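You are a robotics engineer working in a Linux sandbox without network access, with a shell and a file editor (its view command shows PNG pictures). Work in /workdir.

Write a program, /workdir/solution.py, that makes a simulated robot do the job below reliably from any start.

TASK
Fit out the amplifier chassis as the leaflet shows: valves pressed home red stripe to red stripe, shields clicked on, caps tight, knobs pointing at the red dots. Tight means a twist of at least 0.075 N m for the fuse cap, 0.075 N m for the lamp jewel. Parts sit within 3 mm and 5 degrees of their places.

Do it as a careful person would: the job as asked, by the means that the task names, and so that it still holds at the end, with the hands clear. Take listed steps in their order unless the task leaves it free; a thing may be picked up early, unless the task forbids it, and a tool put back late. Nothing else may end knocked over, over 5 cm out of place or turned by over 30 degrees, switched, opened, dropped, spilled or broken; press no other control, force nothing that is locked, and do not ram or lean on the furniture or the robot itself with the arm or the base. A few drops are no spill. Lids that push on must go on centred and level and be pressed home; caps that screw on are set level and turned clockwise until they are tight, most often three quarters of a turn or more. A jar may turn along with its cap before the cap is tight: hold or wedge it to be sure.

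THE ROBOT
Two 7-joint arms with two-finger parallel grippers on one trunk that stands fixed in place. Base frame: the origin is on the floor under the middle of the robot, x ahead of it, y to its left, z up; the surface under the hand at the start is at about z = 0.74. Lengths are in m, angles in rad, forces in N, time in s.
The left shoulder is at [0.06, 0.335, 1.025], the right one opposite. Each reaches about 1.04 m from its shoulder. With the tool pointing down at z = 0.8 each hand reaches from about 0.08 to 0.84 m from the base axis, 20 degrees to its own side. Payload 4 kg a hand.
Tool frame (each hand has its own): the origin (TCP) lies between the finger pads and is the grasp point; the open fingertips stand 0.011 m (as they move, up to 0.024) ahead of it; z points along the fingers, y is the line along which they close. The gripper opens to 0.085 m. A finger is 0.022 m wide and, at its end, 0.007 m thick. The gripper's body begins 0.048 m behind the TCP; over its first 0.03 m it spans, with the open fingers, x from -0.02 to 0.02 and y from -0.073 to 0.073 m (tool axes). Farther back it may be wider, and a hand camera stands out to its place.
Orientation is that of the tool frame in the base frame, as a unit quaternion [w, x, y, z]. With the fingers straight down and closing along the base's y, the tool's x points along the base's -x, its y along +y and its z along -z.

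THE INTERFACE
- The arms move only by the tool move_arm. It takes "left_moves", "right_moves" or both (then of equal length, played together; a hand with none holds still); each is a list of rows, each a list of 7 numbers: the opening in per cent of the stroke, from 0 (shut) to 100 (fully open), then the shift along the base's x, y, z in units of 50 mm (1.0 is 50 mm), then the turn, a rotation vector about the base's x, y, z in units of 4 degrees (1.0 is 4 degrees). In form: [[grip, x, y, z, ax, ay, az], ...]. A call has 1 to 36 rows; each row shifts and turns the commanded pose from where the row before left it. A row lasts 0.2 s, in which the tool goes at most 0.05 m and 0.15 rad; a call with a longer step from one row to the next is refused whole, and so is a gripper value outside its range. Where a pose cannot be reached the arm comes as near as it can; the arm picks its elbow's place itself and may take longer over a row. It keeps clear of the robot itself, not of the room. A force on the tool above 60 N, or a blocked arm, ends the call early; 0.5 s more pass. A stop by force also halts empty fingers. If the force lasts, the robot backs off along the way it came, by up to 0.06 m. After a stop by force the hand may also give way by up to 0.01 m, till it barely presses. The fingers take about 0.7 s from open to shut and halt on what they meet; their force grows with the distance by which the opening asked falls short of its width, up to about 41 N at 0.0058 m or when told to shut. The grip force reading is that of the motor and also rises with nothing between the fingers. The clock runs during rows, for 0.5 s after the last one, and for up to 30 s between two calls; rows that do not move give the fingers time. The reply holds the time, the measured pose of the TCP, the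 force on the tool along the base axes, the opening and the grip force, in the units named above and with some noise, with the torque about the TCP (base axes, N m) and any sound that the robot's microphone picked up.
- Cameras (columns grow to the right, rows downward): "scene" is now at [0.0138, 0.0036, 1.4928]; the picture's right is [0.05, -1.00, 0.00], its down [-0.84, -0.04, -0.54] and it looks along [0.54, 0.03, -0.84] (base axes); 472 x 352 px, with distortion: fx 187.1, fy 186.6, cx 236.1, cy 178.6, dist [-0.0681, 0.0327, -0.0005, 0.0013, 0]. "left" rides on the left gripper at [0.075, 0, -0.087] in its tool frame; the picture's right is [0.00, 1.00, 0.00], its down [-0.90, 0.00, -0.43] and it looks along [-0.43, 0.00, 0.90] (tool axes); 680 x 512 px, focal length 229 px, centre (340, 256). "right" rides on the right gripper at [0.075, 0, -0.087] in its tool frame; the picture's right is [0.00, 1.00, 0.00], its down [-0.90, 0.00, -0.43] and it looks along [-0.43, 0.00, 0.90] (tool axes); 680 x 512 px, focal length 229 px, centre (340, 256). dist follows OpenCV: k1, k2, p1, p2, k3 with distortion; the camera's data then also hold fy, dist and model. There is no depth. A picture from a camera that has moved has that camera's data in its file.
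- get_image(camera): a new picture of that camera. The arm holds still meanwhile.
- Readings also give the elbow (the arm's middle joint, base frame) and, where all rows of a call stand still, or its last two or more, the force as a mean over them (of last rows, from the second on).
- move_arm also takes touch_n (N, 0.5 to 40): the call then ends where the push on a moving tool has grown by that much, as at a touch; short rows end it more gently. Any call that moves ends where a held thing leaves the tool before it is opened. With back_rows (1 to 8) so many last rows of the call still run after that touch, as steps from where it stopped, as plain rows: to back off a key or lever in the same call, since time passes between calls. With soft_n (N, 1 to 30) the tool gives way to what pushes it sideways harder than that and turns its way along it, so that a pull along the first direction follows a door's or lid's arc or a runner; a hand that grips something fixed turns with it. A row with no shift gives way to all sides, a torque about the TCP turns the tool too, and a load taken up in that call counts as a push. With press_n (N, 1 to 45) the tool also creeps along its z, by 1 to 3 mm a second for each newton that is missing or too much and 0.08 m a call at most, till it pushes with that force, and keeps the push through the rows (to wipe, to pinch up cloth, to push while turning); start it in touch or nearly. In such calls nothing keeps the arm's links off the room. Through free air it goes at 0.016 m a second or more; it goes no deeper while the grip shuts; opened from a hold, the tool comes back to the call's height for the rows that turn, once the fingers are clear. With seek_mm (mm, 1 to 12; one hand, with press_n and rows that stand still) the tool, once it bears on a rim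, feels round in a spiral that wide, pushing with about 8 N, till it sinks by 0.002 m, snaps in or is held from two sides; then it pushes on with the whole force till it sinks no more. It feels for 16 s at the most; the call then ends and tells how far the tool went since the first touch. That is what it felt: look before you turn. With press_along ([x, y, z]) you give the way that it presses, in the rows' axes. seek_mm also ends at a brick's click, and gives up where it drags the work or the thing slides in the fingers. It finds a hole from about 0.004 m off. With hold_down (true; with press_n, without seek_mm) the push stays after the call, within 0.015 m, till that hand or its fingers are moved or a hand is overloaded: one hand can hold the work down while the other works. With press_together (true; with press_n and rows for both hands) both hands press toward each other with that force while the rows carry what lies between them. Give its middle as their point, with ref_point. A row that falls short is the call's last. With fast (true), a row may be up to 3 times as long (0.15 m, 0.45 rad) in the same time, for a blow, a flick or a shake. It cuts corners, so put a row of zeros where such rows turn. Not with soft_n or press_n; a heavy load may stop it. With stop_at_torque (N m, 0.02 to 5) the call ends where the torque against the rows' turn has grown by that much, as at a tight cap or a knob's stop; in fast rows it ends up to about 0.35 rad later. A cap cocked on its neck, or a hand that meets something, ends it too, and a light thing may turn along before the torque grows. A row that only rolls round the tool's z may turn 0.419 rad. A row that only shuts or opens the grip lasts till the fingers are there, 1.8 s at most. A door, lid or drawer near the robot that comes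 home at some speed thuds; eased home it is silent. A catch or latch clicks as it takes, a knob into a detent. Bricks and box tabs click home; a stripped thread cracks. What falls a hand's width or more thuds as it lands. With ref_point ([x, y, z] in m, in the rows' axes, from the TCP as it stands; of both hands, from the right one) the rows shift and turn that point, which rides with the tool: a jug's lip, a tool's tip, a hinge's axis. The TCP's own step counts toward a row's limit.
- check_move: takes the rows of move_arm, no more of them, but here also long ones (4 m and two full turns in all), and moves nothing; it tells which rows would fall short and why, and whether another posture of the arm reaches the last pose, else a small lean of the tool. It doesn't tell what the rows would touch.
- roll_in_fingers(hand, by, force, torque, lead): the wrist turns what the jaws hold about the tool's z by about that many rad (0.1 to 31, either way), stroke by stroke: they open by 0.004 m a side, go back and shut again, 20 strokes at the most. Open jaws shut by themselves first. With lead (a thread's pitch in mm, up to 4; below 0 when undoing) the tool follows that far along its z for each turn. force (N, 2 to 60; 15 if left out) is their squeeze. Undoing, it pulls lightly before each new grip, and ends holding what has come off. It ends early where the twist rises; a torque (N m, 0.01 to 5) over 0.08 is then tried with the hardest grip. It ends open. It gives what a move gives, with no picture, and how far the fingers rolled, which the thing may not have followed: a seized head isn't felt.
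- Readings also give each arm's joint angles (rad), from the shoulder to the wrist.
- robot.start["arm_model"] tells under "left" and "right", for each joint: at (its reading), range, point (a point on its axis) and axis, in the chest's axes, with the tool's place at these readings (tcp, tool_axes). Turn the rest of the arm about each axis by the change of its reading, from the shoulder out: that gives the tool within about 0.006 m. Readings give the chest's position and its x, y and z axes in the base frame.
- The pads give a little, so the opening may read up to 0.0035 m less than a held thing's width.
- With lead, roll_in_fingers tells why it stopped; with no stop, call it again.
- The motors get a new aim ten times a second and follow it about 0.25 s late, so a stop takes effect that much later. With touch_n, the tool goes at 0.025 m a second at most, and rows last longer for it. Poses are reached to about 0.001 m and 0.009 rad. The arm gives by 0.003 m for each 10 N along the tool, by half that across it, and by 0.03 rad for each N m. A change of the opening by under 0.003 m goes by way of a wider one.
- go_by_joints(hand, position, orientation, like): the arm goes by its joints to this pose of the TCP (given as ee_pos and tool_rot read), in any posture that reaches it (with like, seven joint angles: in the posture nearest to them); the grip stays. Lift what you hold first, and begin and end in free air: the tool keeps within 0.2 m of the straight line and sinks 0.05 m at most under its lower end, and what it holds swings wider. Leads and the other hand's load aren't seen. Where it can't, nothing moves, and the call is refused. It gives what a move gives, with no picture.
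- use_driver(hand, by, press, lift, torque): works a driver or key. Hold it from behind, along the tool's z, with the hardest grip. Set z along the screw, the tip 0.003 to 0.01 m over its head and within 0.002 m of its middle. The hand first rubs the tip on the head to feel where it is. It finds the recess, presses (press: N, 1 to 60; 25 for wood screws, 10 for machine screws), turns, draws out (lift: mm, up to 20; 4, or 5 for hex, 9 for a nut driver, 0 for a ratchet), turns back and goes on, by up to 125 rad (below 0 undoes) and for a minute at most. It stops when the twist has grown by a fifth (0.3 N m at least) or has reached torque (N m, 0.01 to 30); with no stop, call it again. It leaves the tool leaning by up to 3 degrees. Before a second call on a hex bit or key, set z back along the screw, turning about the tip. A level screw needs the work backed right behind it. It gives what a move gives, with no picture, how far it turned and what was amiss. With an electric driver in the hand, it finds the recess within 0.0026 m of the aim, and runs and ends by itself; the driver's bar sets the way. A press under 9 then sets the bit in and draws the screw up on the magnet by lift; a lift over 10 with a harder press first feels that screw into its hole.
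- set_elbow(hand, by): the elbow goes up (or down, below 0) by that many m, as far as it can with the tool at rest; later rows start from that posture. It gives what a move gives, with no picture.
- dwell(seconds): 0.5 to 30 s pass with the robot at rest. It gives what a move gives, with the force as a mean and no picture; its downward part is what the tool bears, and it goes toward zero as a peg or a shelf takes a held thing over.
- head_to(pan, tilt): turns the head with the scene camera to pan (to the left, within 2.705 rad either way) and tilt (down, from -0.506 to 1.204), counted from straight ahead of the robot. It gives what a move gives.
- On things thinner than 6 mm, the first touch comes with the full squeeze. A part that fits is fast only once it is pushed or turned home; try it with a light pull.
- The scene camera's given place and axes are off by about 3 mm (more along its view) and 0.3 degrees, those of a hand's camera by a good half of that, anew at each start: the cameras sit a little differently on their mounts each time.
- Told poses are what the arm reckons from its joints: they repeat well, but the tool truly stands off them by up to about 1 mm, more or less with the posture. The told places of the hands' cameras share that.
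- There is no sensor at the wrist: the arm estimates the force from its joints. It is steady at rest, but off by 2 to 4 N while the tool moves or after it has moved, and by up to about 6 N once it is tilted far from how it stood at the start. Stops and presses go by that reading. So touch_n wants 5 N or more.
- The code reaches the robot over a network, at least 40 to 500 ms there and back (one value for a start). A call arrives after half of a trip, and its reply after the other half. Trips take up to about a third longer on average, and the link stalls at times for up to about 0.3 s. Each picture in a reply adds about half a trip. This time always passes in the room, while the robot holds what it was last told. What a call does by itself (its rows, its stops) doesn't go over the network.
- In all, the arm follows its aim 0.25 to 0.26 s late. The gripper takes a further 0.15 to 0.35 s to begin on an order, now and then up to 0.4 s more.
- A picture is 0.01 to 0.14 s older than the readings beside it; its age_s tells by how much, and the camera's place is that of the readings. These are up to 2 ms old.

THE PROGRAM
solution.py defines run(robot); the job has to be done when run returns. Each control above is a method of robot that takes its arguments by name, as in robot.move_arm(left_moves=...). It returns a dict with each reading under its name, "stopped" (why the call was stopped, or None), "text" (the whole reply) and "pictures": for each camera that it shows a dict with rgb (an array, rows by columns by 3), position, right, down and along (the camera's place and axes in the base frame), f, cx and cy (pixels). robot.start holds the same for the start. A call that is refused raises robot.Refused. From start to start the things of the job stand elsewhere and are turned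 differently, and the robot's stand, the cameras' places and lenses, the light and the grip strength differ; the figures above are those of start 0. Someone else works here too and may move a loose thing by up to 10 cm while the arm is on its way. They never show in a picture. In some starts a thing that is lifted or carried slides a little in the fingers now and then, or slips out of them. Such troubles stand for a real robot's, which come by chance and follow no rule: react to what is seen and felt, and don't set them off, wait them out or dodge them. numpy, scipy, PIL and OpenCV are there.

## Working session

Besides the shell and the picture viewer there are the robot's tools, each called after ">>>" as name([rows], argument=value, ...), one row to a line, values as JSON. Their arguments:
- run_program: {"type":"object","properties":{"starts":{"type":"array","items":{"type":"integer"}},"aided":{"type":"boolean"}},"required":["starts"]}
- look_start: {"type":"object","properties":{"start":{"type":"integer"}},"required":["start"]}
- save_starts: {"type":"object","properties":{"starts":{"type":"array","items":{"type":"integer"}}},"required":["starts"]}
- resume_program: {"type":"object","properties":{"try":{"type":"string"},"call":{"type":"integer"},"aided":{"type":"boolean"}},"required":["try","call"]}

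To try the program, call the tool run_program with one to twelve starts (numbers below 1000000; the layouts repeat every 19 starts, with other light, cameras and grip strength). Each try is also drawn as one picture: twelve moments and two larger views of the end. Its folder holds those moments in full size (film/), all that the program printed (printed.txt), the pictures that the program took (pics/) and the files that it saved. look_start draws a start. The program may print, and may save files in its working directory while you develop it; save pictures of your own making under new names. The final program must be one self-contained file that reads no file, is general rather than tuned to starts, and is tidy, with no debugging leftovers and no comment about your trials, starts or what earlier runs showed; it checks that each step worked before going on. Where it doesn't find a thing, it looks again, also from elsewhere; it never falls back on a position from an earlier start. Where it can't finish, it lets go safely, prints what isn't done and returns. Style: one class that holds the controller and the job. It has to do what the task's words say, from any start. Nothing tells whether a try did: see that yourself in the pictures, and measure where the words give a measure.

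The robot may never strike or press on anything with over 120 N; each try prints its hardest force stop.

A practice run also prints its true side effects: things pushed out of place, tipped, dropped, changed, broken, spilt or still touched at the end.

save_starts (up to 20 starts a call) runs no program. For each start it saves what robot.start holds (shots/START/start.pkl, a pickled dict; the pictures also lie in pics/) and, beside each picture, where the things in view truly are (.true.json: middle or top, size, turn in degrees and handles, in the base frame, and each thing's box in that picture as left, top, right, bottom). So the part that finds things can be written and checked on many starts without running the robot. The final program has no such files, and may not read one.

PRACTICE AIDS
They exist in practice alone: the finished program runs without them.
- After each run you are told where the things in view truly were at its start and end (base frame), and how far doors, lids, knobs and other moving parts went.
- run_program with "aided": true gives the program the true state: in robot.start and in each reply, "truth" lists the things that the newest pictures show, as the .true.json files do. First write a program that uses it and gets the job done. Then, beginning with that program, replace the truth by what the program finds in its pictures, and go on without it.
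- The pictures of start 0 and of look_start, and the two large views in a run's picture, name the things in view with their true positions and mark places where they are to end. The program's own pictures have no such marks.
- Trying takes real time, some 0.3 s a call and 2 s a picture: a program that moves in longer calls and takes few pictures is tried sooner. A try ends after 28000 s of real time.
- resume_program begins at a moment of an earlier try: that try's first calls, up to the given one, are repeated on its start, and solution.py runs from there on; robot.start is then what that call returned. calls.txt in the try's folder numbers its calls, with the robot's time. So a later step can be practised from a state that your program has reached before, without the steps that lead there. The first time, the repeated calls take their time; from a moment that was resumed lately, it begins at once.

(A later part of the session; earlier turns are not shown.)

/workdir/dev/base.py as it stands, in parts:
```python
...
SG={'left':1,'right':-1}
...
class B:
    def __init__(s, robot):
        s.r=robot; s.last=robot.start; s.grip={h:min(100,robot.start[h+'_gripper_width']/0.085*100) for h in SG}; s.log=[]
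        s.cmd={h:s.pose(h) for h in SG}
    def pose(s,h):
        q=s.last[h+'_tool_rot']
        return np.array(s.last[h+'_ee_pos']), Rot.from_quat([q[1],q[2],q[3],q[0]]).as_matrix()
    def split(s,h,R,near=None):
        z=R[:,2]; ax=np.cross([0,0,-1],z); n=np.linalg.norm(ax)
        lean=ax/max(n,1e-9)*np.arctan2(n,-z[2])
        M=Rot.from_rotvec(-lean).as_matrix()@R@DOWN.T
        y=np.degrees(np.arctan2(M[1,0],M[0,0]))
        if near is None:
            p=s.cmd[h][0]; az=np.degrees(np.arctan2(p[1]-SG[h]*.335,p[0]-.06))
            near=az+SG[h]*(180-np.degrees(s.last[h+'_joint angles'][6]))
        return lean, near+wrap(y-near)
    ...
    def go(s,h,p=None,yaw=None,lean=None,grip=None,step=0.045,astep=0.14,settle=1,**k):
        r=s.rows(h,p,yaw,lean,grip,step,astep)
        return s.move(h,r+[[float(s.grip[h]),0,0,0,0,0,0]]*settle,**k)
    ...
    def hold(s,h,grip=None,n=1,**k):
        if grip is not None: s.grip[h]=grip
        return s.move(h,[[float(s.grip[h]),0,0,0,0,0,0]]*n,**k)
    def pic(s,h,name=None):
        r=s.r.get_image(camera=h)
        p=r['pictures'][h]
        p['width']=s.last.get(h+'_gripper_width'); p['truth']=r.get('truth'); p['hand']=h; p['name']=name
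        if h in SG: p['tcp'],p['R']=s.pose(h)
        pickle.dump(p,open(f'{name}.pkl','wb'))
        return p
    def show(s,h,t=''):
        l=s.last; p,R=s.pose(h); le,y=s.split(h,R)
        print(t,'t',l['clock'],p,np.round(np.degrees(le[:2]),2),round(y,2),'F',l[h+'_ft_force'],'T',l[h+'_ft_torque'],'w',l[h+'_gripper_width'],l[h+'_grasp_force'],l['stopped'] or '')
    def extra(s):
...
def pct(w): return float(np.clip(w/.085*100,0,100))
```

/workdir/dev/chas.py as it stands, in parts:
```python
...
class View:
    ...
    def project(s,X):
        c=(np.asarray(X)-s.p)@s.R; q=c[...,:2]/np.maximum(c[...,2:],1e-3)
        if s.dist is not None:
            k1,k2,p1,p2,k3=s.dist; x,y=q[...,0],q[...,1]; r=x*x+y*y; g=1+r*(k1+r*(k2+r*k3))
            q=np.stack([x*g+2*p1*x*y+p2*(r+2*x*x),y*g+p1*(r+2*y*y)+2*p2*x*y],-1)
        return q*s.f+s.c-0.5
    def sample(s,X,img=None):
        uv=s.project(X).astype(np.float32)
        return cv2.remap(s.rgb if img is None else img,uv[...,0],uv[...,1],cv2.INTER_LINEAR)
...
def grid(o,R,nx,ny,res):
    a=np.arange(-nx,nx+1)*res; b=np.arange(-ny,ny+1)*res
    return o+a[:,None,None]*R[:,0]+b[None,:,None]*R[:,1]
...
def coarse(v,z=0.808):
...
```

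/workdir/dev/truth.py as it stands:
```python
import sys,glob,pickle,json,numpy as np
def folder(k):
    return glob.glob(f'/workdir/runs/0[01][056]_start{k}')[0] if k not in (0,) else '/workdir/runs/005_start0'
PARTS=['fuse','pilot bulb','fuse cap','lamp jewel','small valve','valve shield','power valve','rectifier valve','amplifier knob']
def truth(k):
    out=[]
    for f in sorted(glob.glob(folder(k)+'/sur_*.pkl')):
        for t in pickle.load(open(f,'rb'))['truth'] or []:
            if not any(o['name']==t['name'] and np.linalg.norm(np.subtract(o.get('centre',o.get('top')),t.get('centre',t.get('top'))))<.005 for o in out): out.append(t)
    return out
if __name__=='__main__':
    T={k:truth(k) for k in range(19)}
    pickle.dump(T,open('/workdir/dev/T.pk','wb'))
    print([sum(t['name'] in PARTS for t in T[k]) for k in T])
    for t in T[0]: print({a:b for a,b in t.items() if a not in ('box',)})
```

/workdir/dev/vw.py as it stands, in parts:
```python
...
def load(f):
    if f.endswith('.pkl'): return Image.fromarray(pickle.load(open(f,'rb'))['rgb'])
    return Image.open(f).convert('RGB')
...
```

```bash
cd /workdir; grep -v "> \[\]" runs/012_start0/printed.txt | sed 's/stopped in row.*/STOP/; s/ T \[[^]]*,/ Tz[/' | tr '\n' ' ' | sed 's/      truth/ /g; s/\(at t\|hover\|touch[0-9]*\|press[0-9]*\|open\|turn t\|pull\|roll t\|dwell\) /\n&/g' | cut -c1-330
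```

```text
start t 331.1 [0.5151 0.1249 0.924 ] [0.59 1.07] 40.13 F [-1.4, -1.1, 0.8] Tz[ -0.02] w 0.0288 0.0  [([0.551, 0.139, 0.81], -64.0, 100), ([0.516, 0.08, 0.83], -84.0, 1), ([0.515, 0.035, 0.83], -100.0, 0)] 
dwell t 332.8 [0.5151 0.1249 0.924 ] [0.59 1.07] 40.13 F [-1.4, -0.7, 1.1] Tz[ -0.03] w 0.0288 0.0  [([0.551, 0.139, 0.81], -64.0, 100), ([0.516, 0.08, 0.83], -84.0, 1), ([0.515, 0.035, 0.83], -100.0, 0)] grip t 337.8 [0.5138 0.0793 0.859 ] [0.19 0.17] 30.16 F [-2.4, -1.3, 1.0] Tz[ -0.03] w 0.0208 19.3  
turn t 339.0 [0.5137 0.0794 0.859 ] [0.09 0.14] 24.13 F [-0.6, -2.6, 1.6] Tz[ 0.01] w 0.0208 19.2   [([0.515, 0.08, 0.83], -90.0, 1)] 
turn t 340.6 [0.5138 0.0795 0.859 ] [0.19 0.26] 18.06 F [-2.8, -1.3, 1.4] Tz[ 0.01] w 0.0208 19.8   [([0.516, 0.08, 0.83], -96.0, 1)] 
turn t 342.1 [0.5138 0.0794 0.859 ] [0.2  0.16] 23.9 F [-3.0, -1.6, 1.5] Tz[ 0.01] w 0.0208 19.8   [([0.516, 0.08, 0.83], -90.0, 1)] 
turn t 343.6 [0.5138 0.0793 0.859 ] [0.08 0.14] 30.02 F [-2.1, -1.5, 1.3] Tz[ -0.08] w 0.0208 19.2   [([0.515, 0.08, 0.83], -84.0, 1)] 
turn t 345.3 [0.514  0.0794 0.859 ] [-0.08  0.22] 39.77 F [-0.2, -3.2, 1.2] Tz[ 0.0] w 0.0208 19.2   [([0.515, 0.08, 0.83], -75.0, 1)] 
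turn t 347.0 [0.5142 0.0794 0.859 ] [-0.3   0.11] 50.05 F [-0.7, -4.2, -0.4] Tz[ -0.25] w 0.0208 19.3   [([0.516, 0.08, 0.83], -64.0, 1)] 
turn t 349.1 [0.5137 0.0797 0.8588] [-0.16  0.2 ] 23.9 F [-3.8, -0.6, 1.4] Tz[ -0.04] w 0.0208 19.5   [([0.516, 0.08, 0.83], -91.0, 1)] 
pull t 351.1 [0.5136 0.0797 0.8588] [-0.25  0.06] 23.9 F [-1.7, -1.1, -5.3] Tz[ -0.05] w 0.0208 19.3   [([0.515, 0.08, 0.831], -90.0, 1)] 
pull t 352.9 [0.5137 0.0797 0.8605] [-0.22 -0.05] 24.01 F [-1.4, -2.0, -8.4] Tz[ -0.08] w 0.0208 19.7   [([0.515, 0.08, 0.832], -90.0, 1)] 
pull t 354.9 [0.514  0.0796 0.8657] [-0.11 -0.02] 24.01 F [-3.1, -0.6, 0.5] Tz[ -0.13] w 0.0208 19.4      > ['heard: pop']  [([0.516, 0.08, 0.837], -90.0, 1)] 
pull t 356.8 [0.5138 0.0795 0.8663] [-0.11 -0.02] 24.01 F [-2.0, -2.1, -0.3] Tz[ -0.05] w 0.0208 19.9   [([0.515, 0.08, 0.838], -90.0, 1)] 
touch40 t 362.4 [0.5146 0.0797 0.8642] [-0.06  0.1 ] 63.76 F [-0.9, -2.0, 2.3] Tz[ 0.11] w 0.0208 19.3 STOP  [([0.515, 0.081, 0.836], -51.0, 2)] 
press t 364.4 [0.5149 0.0792 0.8635] [0. 0.] 64.27 F [-4.6, 1.2, 14.3] Tz[ 0.11] w 0.0208 19.3   [([0.516, 0.081, 0.835], -50.0, 2)] 
touch15 t 370.0 [0.5133 0.0812 0.8654] [ 0.51 -0.06] 39.15 F [-0.9, -2.6, 1.5] Tz[ -0.05] w 0.0208 19.3 STOP  [([0.515, 0.082, 0.837], -75.0, 1)] 
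press t 372.1 [0.5148 0.0799 0.8617] [ 0.29 -0.14] 38.64 F [-3.5, 0.0, 13.1] Tz[ 0.01] w 0.0208 19.5   [([0.516, 0.081, 0.833], -75.0, 3)] 
press t 379.9 [0.5141 0.0798 0.8588] [0.42 0.21] 24.24 F [-4.3, -2.4, 13.0] Tz[ 0.09] w 0.0208 19.6      > ['heard: snap']  [([0.516, 0.08, 0.83], -90.0, 2)] 
at t 393.9 [ 0.4223 -0.2493  0.7703] [-0.25  0.06] -78.97 F [-1.0, 1.6, -1.7] Tz[ -0.03] w 0.0288 0.0  grip t 395.8 [ 0.4225 -0.2492  0.7705] [-0.16 -0.02] -78.97 F [-1.2, 1.7, -1.8] Tz[ -0.04] w 0.0208 19.4  lift t 397.6 [ 0.422  -0.2491  0.8   ] [-0.16 -0.02] -78.88 F [-1.8, 1.0, -1.3] Tz[ -0.1] w 0.0208 19.0  
hover t 403.8 [0.4563 0.0719 0.8431] [0.08 0.22] -40.13 F [0.0, 1.1, -1.7] Tz[ -0.13] w 0.0208 19.4  [0.4568 0.0719 0.7965] 0.030000000000000027  [([0.456, 0.072, 0.822], -130.0, 0)] 
touch t 407.1 [0.4574 0.0714 0.8286] [0.08 0.22] -39.99 F [-0.3, -0.3, 0.9] Tz[ -0.04] w 0.0208 19.8 STOP     > ['heard: snap']  [([0.457, 0.072, 0.807], -130.0, 0)] 
press10 t 409.2 [0.4574 0.0713 0.8285] [ 0.11 -0.04] -39.99 F [-0.4, -1.5, 8.9] Tz[ -0.01] w 0.0208 18.9   [([0.457, 0.072, 0.807], -130.0, 0)] 
press16 t 411.3 [0.4574 0.0717 0.8269] [ 0.22 -0.08] -40.13 F [-2.5, -4.0, 14.4] Tz[ -0.02] w 0.0208 20.0   [([0.457, 0.072, 0.807], -130.0, 0)] 
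turn t 413.3 [0.4569 0.0719 0.824 ] [-0.13 -0.09] -20.04 F [-5.2, -1.6, 10.4] Tz[ -0.1] w 0.0204 18.1   [([0.457, 0.072, 0.807], -123.0, 0)] 
turn t 415.2 [0.4569 0.0719 0.8232] [-0.34 -0.23] -0.0 F [-3.2, -3.5, 9.6] Tz[ -0.18] w 0.0204 16.6   [([0.457, 0.072, 0.807], -111.0, 0)] 
press t 417.3 [0.4569 0.0719 0.8232] [-0.34 -0.34] 0.11 F [-4.1, -4.5, 11.0] Tz[ -0.15] w 0.0204 16.6   [([0.457, 0.072, 0.807], -111.0, 0)] 
open t 419.8 [0.4569 0.0719 0.8231] [-0.46 -0.23] 0.11 F [-1.0, 2.6, -1.8] Tz[ -0.15] w 0.0293 0.0   [([0.457, 0.072, 0.807], -111.0, 0)] 
at t 429.3 [ 0.5344 -0.1942  0.7738] [ 0.77 -0.54] -41.84 F [-4.4, 2.1, 6.1] Tz[ 0.07] w 0.0293 0.2  grip t 431.4 [ 0.5362 -0.1932  0.7738] [ 0.63 -0.61] -42.09 F [-2.2, 1.5, 6.1] Tz[ -0.14] w 0.0208 18.8  lift t 433.2 [ 0.534  -0.1949  0.8002] [ 0.28 -0.23] -42.2 F [-2.2, 1.0, -0.5] Tz[ -0.17] w 0.0208 18.8  
hover t 439.3 [0.4567 0.0258 0.8429] [-0.23  0.11] 0.23 F [0.1, 1.6, -0.2] Tz[ 0.02] w 0.0208 18.2  [0.4568 0.0259 0.7965] 0.030000000000000027  [([0.456, 0.026, 0.818], -89.0, 1)] 
touch t 442.3 [0.4575 0.026  0.8322] [-0.11  0.11] 0.23 F [-1.6, -0.7, -1.5] Tz[ 0.0] w 0.0208 18.6 STOP     > ['heard: snap']  [([0.457, 0.026, 0.807], -89.0, 1)] 
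press10 t 444.4 [0.4575 0.0261 0.8322] [-0.11  0.11] 0.23 F [-5.1, -3.8, 9.7] Tz[ -0.04] w 0.0208 18.5   [([0.457, 0.026, 0.807], -89.0, 1)] 
press16 t 446.5 [0.4575 0.026  0.8321] [-0.11 -0.  ] 0.23 F [-5.5, -3.2, 15.8] Tz[ -0.03] w 0.0208 18.6   [([0.457, 0.026, 0.807], -89.0, 1)] 
open t 449.4 [0.4575 0.026  0.8321] [-0.    0.11] 0.23 F [-1.0, 0.6, -0.6] Tz[ -0.06] w 0.0288 0.0   [([0.457, 0.026, 0.807], -89.0, 0)] 
roll t 473.9 [ 0.4568 -0.122   0.8402] [0.32 0.26] -214.44 F [-1.2, 0.3, -1.3] Tz[ -0.12] w 0.0268 0.1 the twist at the wrist rose to the torque asked for     > ['fingers rolled: 3.456', 'strokes: 3']  [([0.457, -0.122, 0.823], -128.0, 0)] 
```

```bash
cd /workdir
cat > /tmp/c.py <<'E'
import sys,glob,pickle,numpy as np,cv2
sys.path.insert(0,'/workdir/dev')
from chas import *; from truth import *
T=pickle.load(open('/workdir/dev/T.pk','rb'))
rows=[]
for k in range(19):
  for t in T[k]:
    if t['name'] in PARTS and t['tilt']>5:
        print(k,{a:b for a,b in t.items() if a not in('box','size')})
        c=np.array(t['centre']); V=[View(pickle.load(open(f,'rb'))) for f in glob.glob(folder(k)+'/sur_left*.pkl')]
        V=[v for v in V if 60<v.project(c)[0]<620 and 40<v.project(c)[1]<290]
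        V.sort(key=lambda v:np.linalg.norm(v.p-c)); r=[]
        for v in (V*3)[:3]:
            d=(c-v.p); d/=np.linalg.norm(d); e=np.cross(d,v.R[:,1]); e/=np.linalg.norm(e); R=np.stack([np.cross(e,d),e,d],1)
            r.append(v.sample(grid(c,R,105,105,max(t['size'])*.0075)))
        rows.append(np.hstack(r))
while len(rows)%3: rows.append(rows[0]*0)
cv2.imwrite('/workdir/v/a.png',np.vstack([np.hstack(rows[i:i+3]) for i in range(0,len(rows),3)])[...,::-1])
E
python3 /tmp/c.py
```

```text
1 {'name': 'small valve', 'centre': [0.418, 0.206, 0.75], 'yaw': 145.0, 'tilt': 90, 'foot_top_z': [0.736, 0.765]}
2 {'name': 'pilot bulb', 'centre': [0.276, 0.204, 0.745], 'yaw': -92.0, 'tilt': 88, 'foot_top_z': [0.737, 0.752]}
2 {'name': 'rectifier valve', 'centre': [0.436, 0.316, 0.757], 'yaw': -92.0, 'tilt': 91, 'foot_top_z': [0.735, 0.78]}
3 {'name': 'pilot bulb', 'centre': [0.328, 0.259, 0.745], 'yaw': -160.0, 'tilt': 88, 'foot_top_z': [0.738, 0.751]}
3 {'name': 'rectifier valve', 'centre': [0.426, 0.278, 0.758], 'yaw': 110.0, 'tilt': 91, 'foot_top_z': [0.731, 0.784]}
5 {'name': 'power valve', 'centre': [0.649, 0.253, 0.755], 'yaw': 82.0, 'tilt': 93, 'foot_top_z': [0.735, 0.775]}
5 {'name': 'rectifier valve', 'centre': [0.727, 0.342, 0.757], 'yaw': -127.0, 'tilt': 91, 'foot_top_z': [0.732, 0.783]}
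7 {'name': 'pilot bulb', 'centre': [0.539, 0.338, 0.745], 'yaw': 97.0, 'tilt': 88, 'foot_top_z': [0.738, 0.751]}
7 {'name': 'rectifier valve', 'centre': [0.48, 0.325, 0.757], 'yaw': 113.0, 'tilt': 91, 'foot_top_z': [0.735, 0.78]}
8 {'name': 'small valve', 'centre': [0.31, 0.295, 0.751], 'yaw': -156.0, 'tilt': 90, 'foot_top_z': [0.737, 0.764]}
10 {'name': 'small valve', 'centre': [0.411, 0.136, 0.75], 'yaw': -4.0, 'tilt': 90, 'foot_top_z': [0.736, 0.765]}
11 {'name': 'small valve', 'centre': [0.41, 0.31, 0.757], 'yaw': -110.0, 'tilt': 69, 'foot_top_z': [0.733, 0.782]}
12 {'name': 'small valve', 'centre': [0.499, 0.072, 0.776], 'yaw': 99.0, 'tilt': 25, 'foot_top_z': [0.745, 0.808]}
12 {'name': 'small valve', 'centre': [0.399, 0.072, 0.776], 'yaw': 42.0, 'tilt': 25, 'foot_top_z': [0.744, 0.809]}
13 {'name': 'small valve', 'centre': [0.504, 0.34, 0.75], 'yaw': -125.0, 'tilt': 90, 'foot_top_z': [0.736, 0.765]}
13 {'name': 'pilot bulb', 'centre': [0.509, 0.311, 0.745], 'yaw': 101.0, 'tilt': 88, 'foot_top_z': [0.738, 0.751]}
14 {'name': 'rectifier valve', 'centre': [0.541, 0.429, 0.773], 'yaw': -144.0, 'tilt': 51, 'foot_top_z': [0.724, 0.823]}
16 {'name': 'rectifier valve', 'centre': [0.49, 0.464, 0.757], 'yaw': -13.0, 'tilt': 91, 'foot_top_z': [0.732, 0.783]}
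17 {'name': 'small valve', 'centre': [0.55, 0.172, 0.776], 'yaw': -170.0, 'tilt': 26, 'foot_top_z': [0.745, 0.808]}[ WARN:0@1.130] global loadsave.cpp:1063 imwrite_ Unsupported depth image for selected encoder is fallbacked to CV_8U.
```

View /workdir/v/a.png

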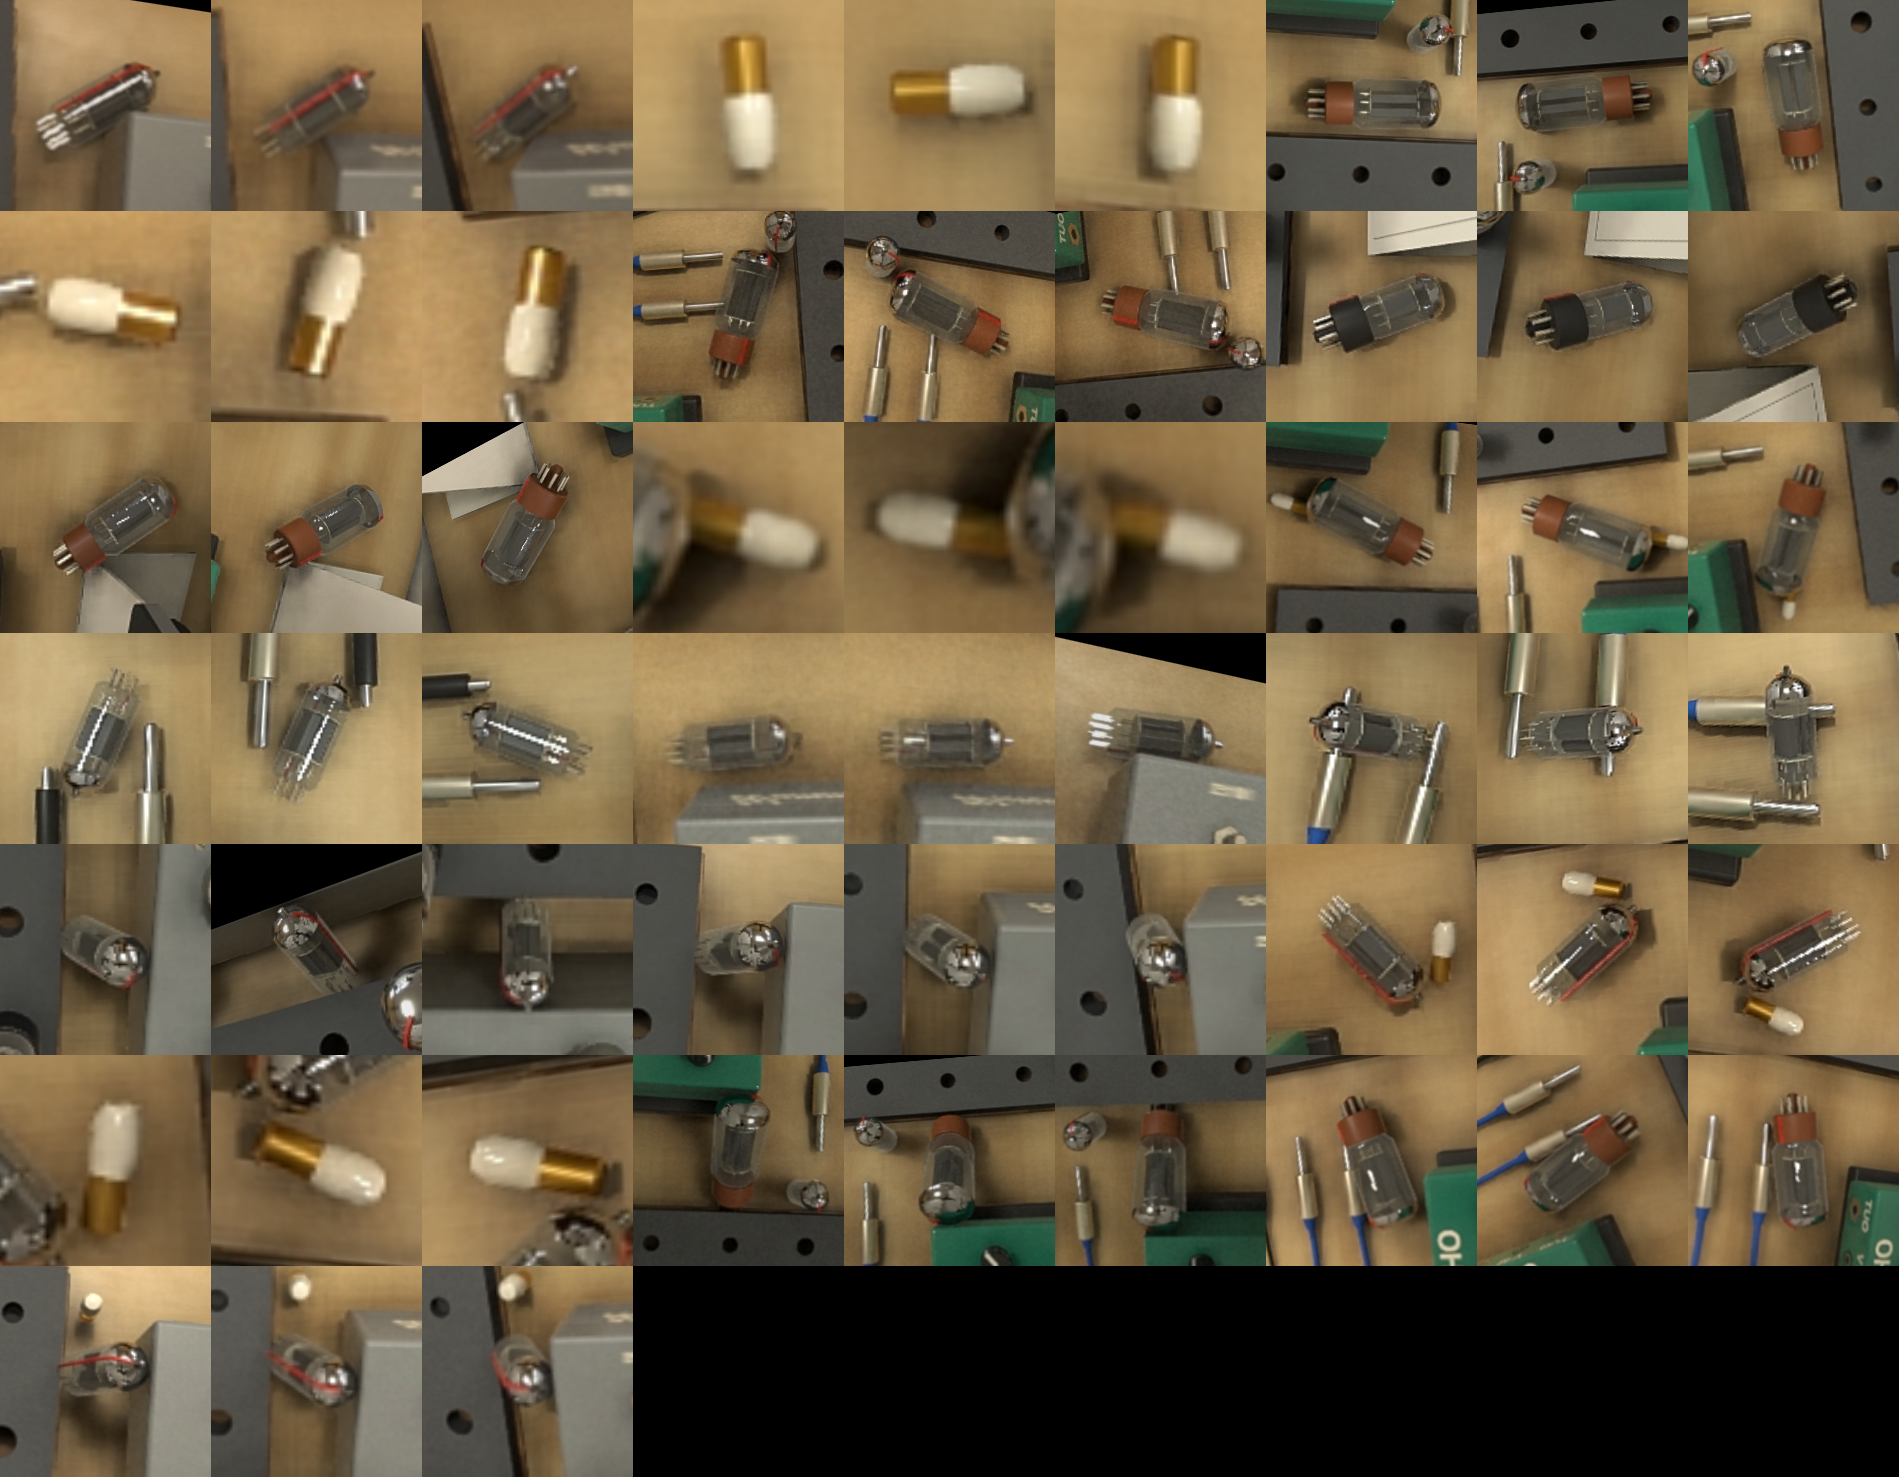

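```bash
cd /workdir; ls runs/008_start0/*.pkl | xargs -n1 -d'\n' basename | tr '\n' ' '; python3 - <<'E'
import sys,glob,pickle,numpy as np,cv2
sys.path.insert(0,'/workdir/dev')
from chas import *; from truth import *
T=pickle.load(open('/workdir/dev/T.pk','rb'))
C=pickle.load(open('/workdir/dev/C0.pk','rb'))
fs=glob.glob('runs/003_start0/*.pkl')+glob.glob('runs/005_start0/sur*.pkl')+glob.glob('runs/008_start0/*0.pkl')
V=[]
for f in fs:
    p=pickle.load(open(f,'rb'))
    if isinstance(p,dict) and 'rgb' in p and p['rgb'].shape[1]==680:
        h=p.get('hand') or ('left' if 'left' in f else 'right'); V.append(View(p,C[h][0]))
rows=[]
for name in ['fuse','pilot bulb','fuse cap','lamp jewel','amplifier knob','valve shield']:
    cand=[]
    for t in T[0]:
        if t['name']==name:
            c=np.array(t['centre'])
            for v in V:
                uv=v.project(c); d=c-v.p; n=np.linalg.norm(d)
                if 25<uv[0]<655 and 20<uv[1]<270 and d@v.R[:,2]>0: cand.append((n*(1.25-np.hypot(*d[:2])/n)*(d@v.R[:,2]/n),id(v),c,v,t))
    cand.sort(key=lambda x:x[:2]); r=[]
    for _,_,c,v,t in cand[:6]:
        d=(c-v.p); d/=np.linalg.norm(d); e=np.cross(d,[0,0,1]); e/=np.linalg.norm(e); R=np.stack([np.cross(d,e),e,d],1)
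        r.append(v.sample(grid(c,R,120,150,max(t['size'])*.007)))
    rows.append(np.hstack(r))
cv2.imwrite('/workdir/v/a.png',np.vstack(rows)[...,::-1].astype(np.uint8))
E
```

```text
fuse cap0.pkl fuse cap1.pkl fuse cap2.pkl fuse cap3.pkl fuse cap4.pkl fuse cap5.pkl fuse cap6.pkl fuse cap7.pkl fuse0.pkl fuse1.pkl fuse2.pkl fuse3.pkl fuse4.pkl fuse5.pkl fuse6.pkl lamp jewel0.pkl lamp jewel1.pkl lamp jewel2.pkl lamp jewel3.pkl lamp jewel4.pkl lamp jewel5.pkl lamp jewel6.pkl lamp jewel7.pkl pilot bulb0.pkl pilot bulb1.pkl pilot bulb2.pkl pilot bulb3.pkl pilot bulb4.pkl pilot bulb5.pkl pilot bulb6.pkl 
```

View /workdir/v/a.png

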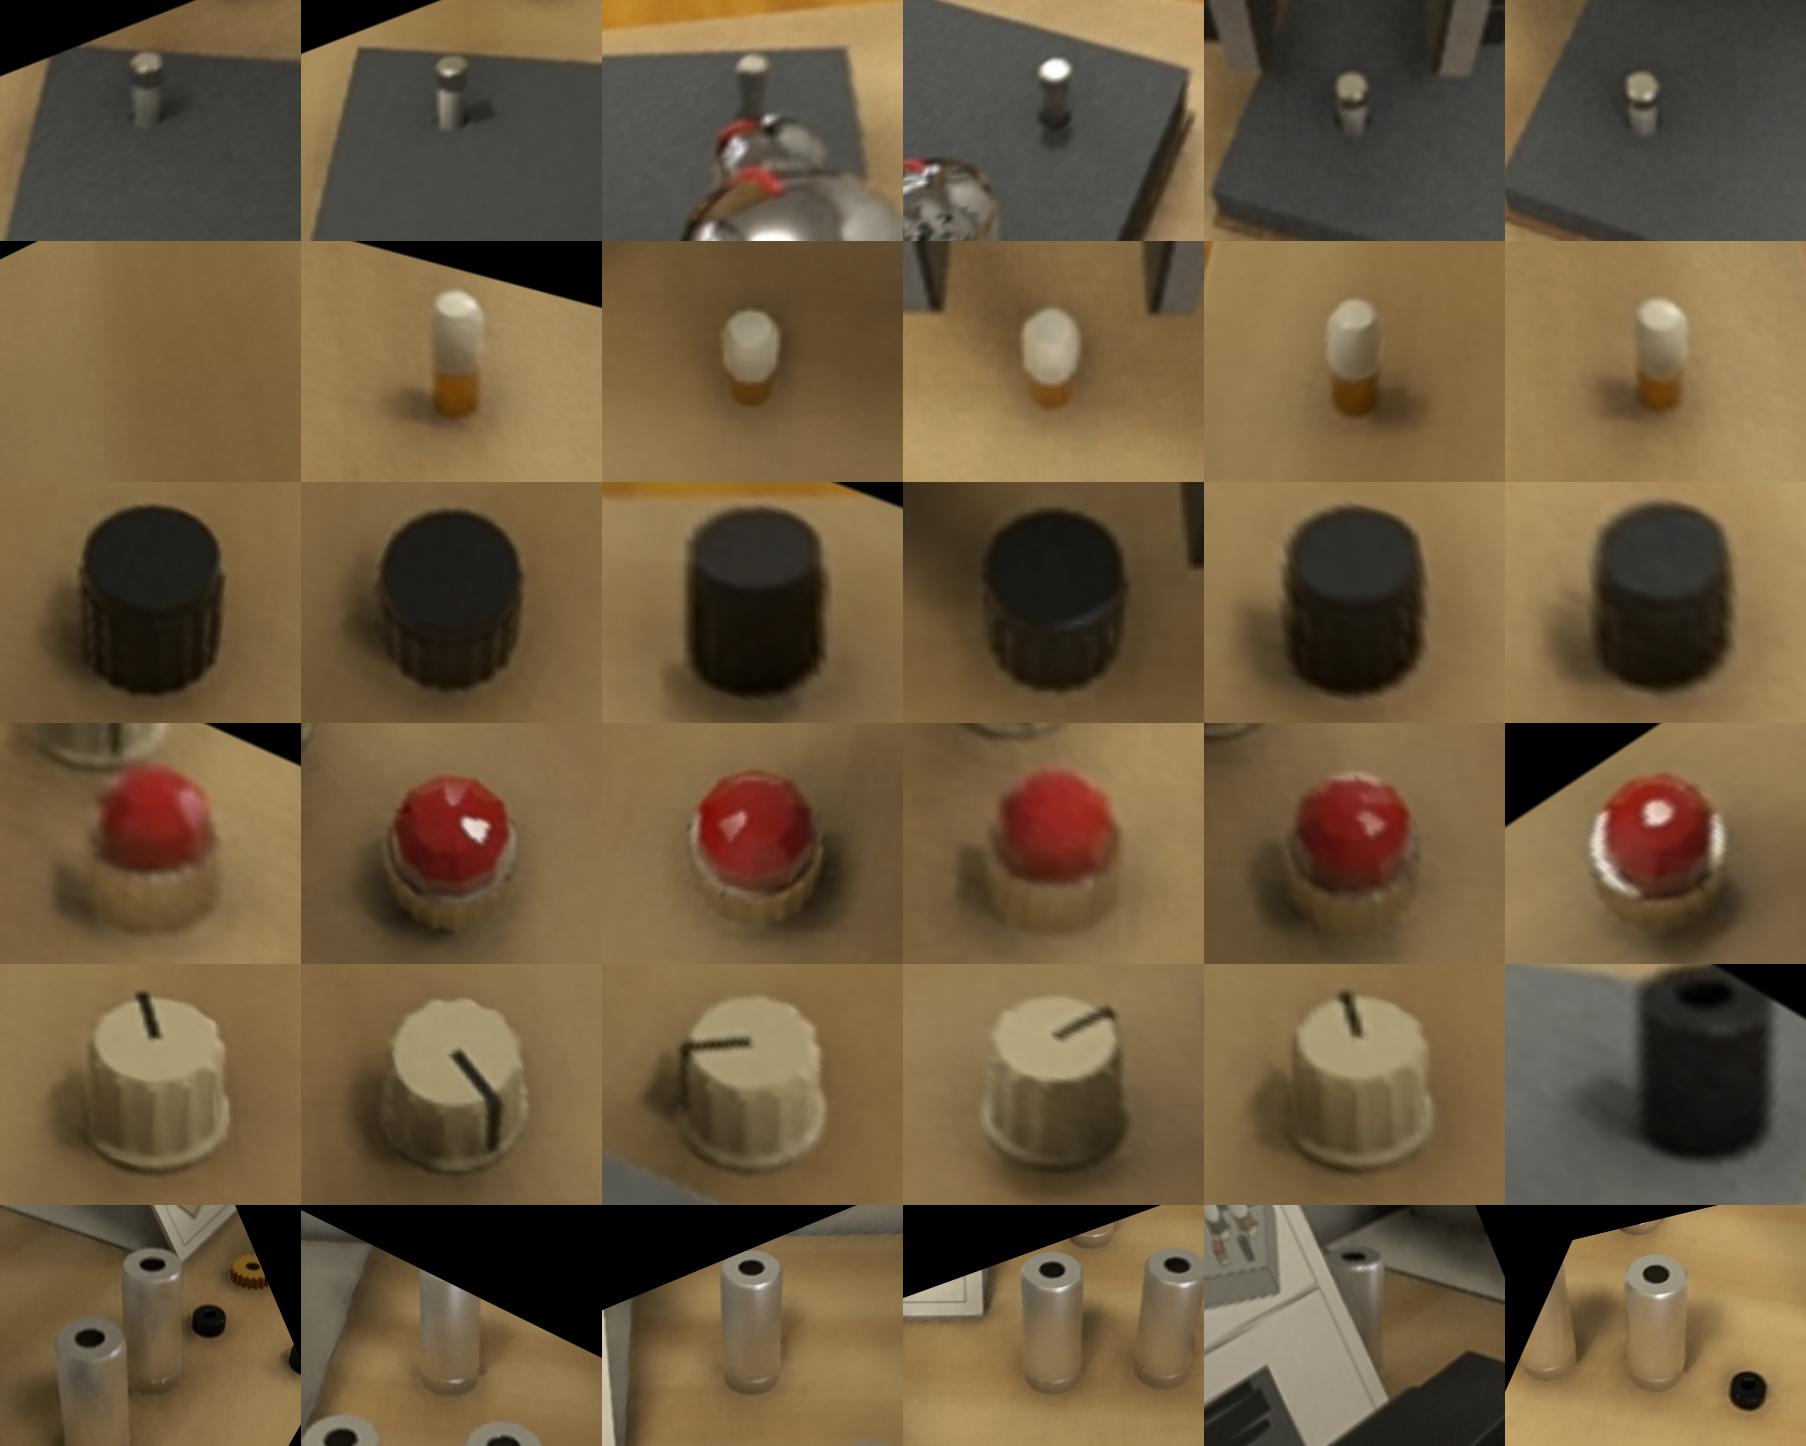

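```bash
cd /workdir; cat > dev/e9.py <<'E'
import sys; sys.path.insert(0,'/workdir/dev')
from base import *
from truth import PARTS
W={'fuse cap':.018,'lamp jewel':.021,'amplifier knob':.021,'valve shield':.028,'small valve':.021,'power valve':.0285,'rectifier valve':.036,'pilot bulb':.01,'fuse':.006}
D={'fuse cap':.013,'lamp jewel':.018,'amplifier knob':.013,'valve shield':.024,'small valve':.024,'power valve':.028,'rectifier valve':.03,'pilot bulb':.011,'fuse':.009}
def run(robot):
    b=B(robot); TT=pickle.load(open('/workdir/dev/T.pk','rb'))
    t0=[t for t in robot.start['truth'] if t['name']=='fuse cap'][0]['centre']
    k=min(TT,key=lambda k:min(np.linalg.norm(np.subtract(t['centre'],t0)) for t in TT[k] if t['name']=='fuse cap'))
    o=coarse(View(robot.start['pictures']['scene']))[1]; o[2]=0
    P=[t for t in TT[k] if t['name'] in PARTS]; print('layout',k,o)
    def look(h,t,tag,n):
        p=b.pic(h,f'{n}_{tag}'); tcp,R=b.pose(h); c=[x for x in p['truth'] if x['name']==t['name']]
        ref=np.array(t['centre']) if tag in('far','near','at') else tcp
        if not c: print('  ',tag,'unseen'); return
        x=min(c,key=lambda x:np.linalg.norm(np.array(x['centre'])-ref))
        print('  ',tag,b.last['clock'],np.round((np.array(x['centre'])-tcp)@R*1000).astype(int),x['yaw'],x['tilt'],b.last[h+'_gripper_width'],b.last[h+'_grasp_force'],(b.last['stopped'] or '')[:90],[l for l in b.last['text'].split('\n') if 'heard' in l] or '')
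        for x in p['truth']:
            if x['name'] in PARTS and x['centre'][2]<.8 and x['name']!=t['name'] and min([np.linalg.norm(np.subtract(x['centre'],q['centre'])) for q in P if q['name']==x['name']])>.006: print('      OTHER',x['name'],x['centre'],x['tilt'])
        return min(c,key=lambda x:np.linalg.norm(np.array(x['centre'])-ref))
    b.go('left',[0.35,0.45,1.05],60)
    for h in ('right','left'):
        g=SG[h]
        L=[t for t in P if t['tilt']<3 and (t['centre'][1]-o[1])*g>0 and t['name']!='fuse']
        L.sort(key=lambda t:-t['centre'][2])
        for n,t in enumerate(L[:6]):
            c=np.array(t['centre']); top=t['foot_top_z'][1]; w=W[t['name']]; n=f'{h}{n}'
            obs=[(np.array(q['centre'][:2]),.02) for q in P if q is not t and q['foot_top_z'][1]>top-.02]+[(np.array([np.clip(c[0],o[0]-.085,o[0]+.095),np.clip(c[1],o[1]-.16,o[1]+.16)]),0),(np.array([max(c[0],o[0]+.13),np.clip(c[1],o[1]-.21,o[1]+.21)]),0)]
            az=np.degrees(np.arctan2(c[1]-g*.335,c[0]-.06))
            def cl(y):
                e=np.array([-np.sin(np.radians(y)),np.cos(np.radians(y))]); return min(np.linalg.norm(c[:2]+s*e-q)-r for q,r in obs for s in(-.045,-.02,.02,.045))
            y=max([y for y in range(-90,91,10) if g*(y-az)>15],key=cl)
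            if cl(y)<.016: continue
            print(t['name'],c)
            b.go(h,[*b.cmd[h][0][:2],.95]); b.go(h,[c[0],c[1],.95],y,grip=pct(w+.009)); x=look(h,t,'far',n)
            for tag,z in(('near',top+.04),('at',top-D[t['name']]+.024)):
                if x is not None and np.linalg.norm(np.array(x['centre'])-c)>.003: break
                b.go(h,[c[0],c[1],z],step=.02); x=look(h,t,tag,n)
            if x is None or np.linalg.norm(np.array(x['centre'])-c)>.003:
                print('   MOVED',x); b.go(h,[c[0],c[1],.95]); 
                if x: t['centre']=x['centre']
                continue
            b.hold(h,pct(w-.004),2); look(h,t,'grip',n)
            b.go(h,[c[0],c[1],.93],step=.025); look(h,t,'up',n)
            b.go(h,[o[0]-.05,o[1],.93]); look(h,t,'over',n)
            b.go(h,[c[0],c[1],.93]); look(h,t,'back',n)
            b.go(h,[c[0],c[1],z+.012],step=.025); b.go(h,[c[0],c[1],z],step=.004,touch_n=5); b.hold(h,pct(w+.009),2); look(h,t,'down',n)
        b.go(h,[*b.cmd[h][0][:2],.98]); b.go(h,[0.35,g*0.45,1.05],g*60)
    for h,r in(('left','right'),('right','left')):
        g=SG[h]
        for yaw in (90,270):
            b.go(h,[.45,g*.25,1.0],g*yaw); b.go(h,[.5,0,1.0],g*yaw,lean=[-g*np.pi/2,0,0]); b.show(h,f'give{yaw}'); print(b.last[h+'_joint angles'],b.last[h+'_elbow'])
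            b.go(r,[.5,0,1.12],-g*90,grip=40); b.go(r,[.5,0,1.04]); b.show(r,'take'); b.pic(r,f'ho{h}{yaw}'); b.go(r,[.5,0,1.12]); b.go(r,[0.35,-g*0.45,1.05],-g*60)
            b.go(h,[.45,g*.25,1.0],g*yaw)
        b.go(h,[0.35,g*0.45,1.05],g*60)
E
cp dev/e9.py solution.py
```

```text
(no output)
```

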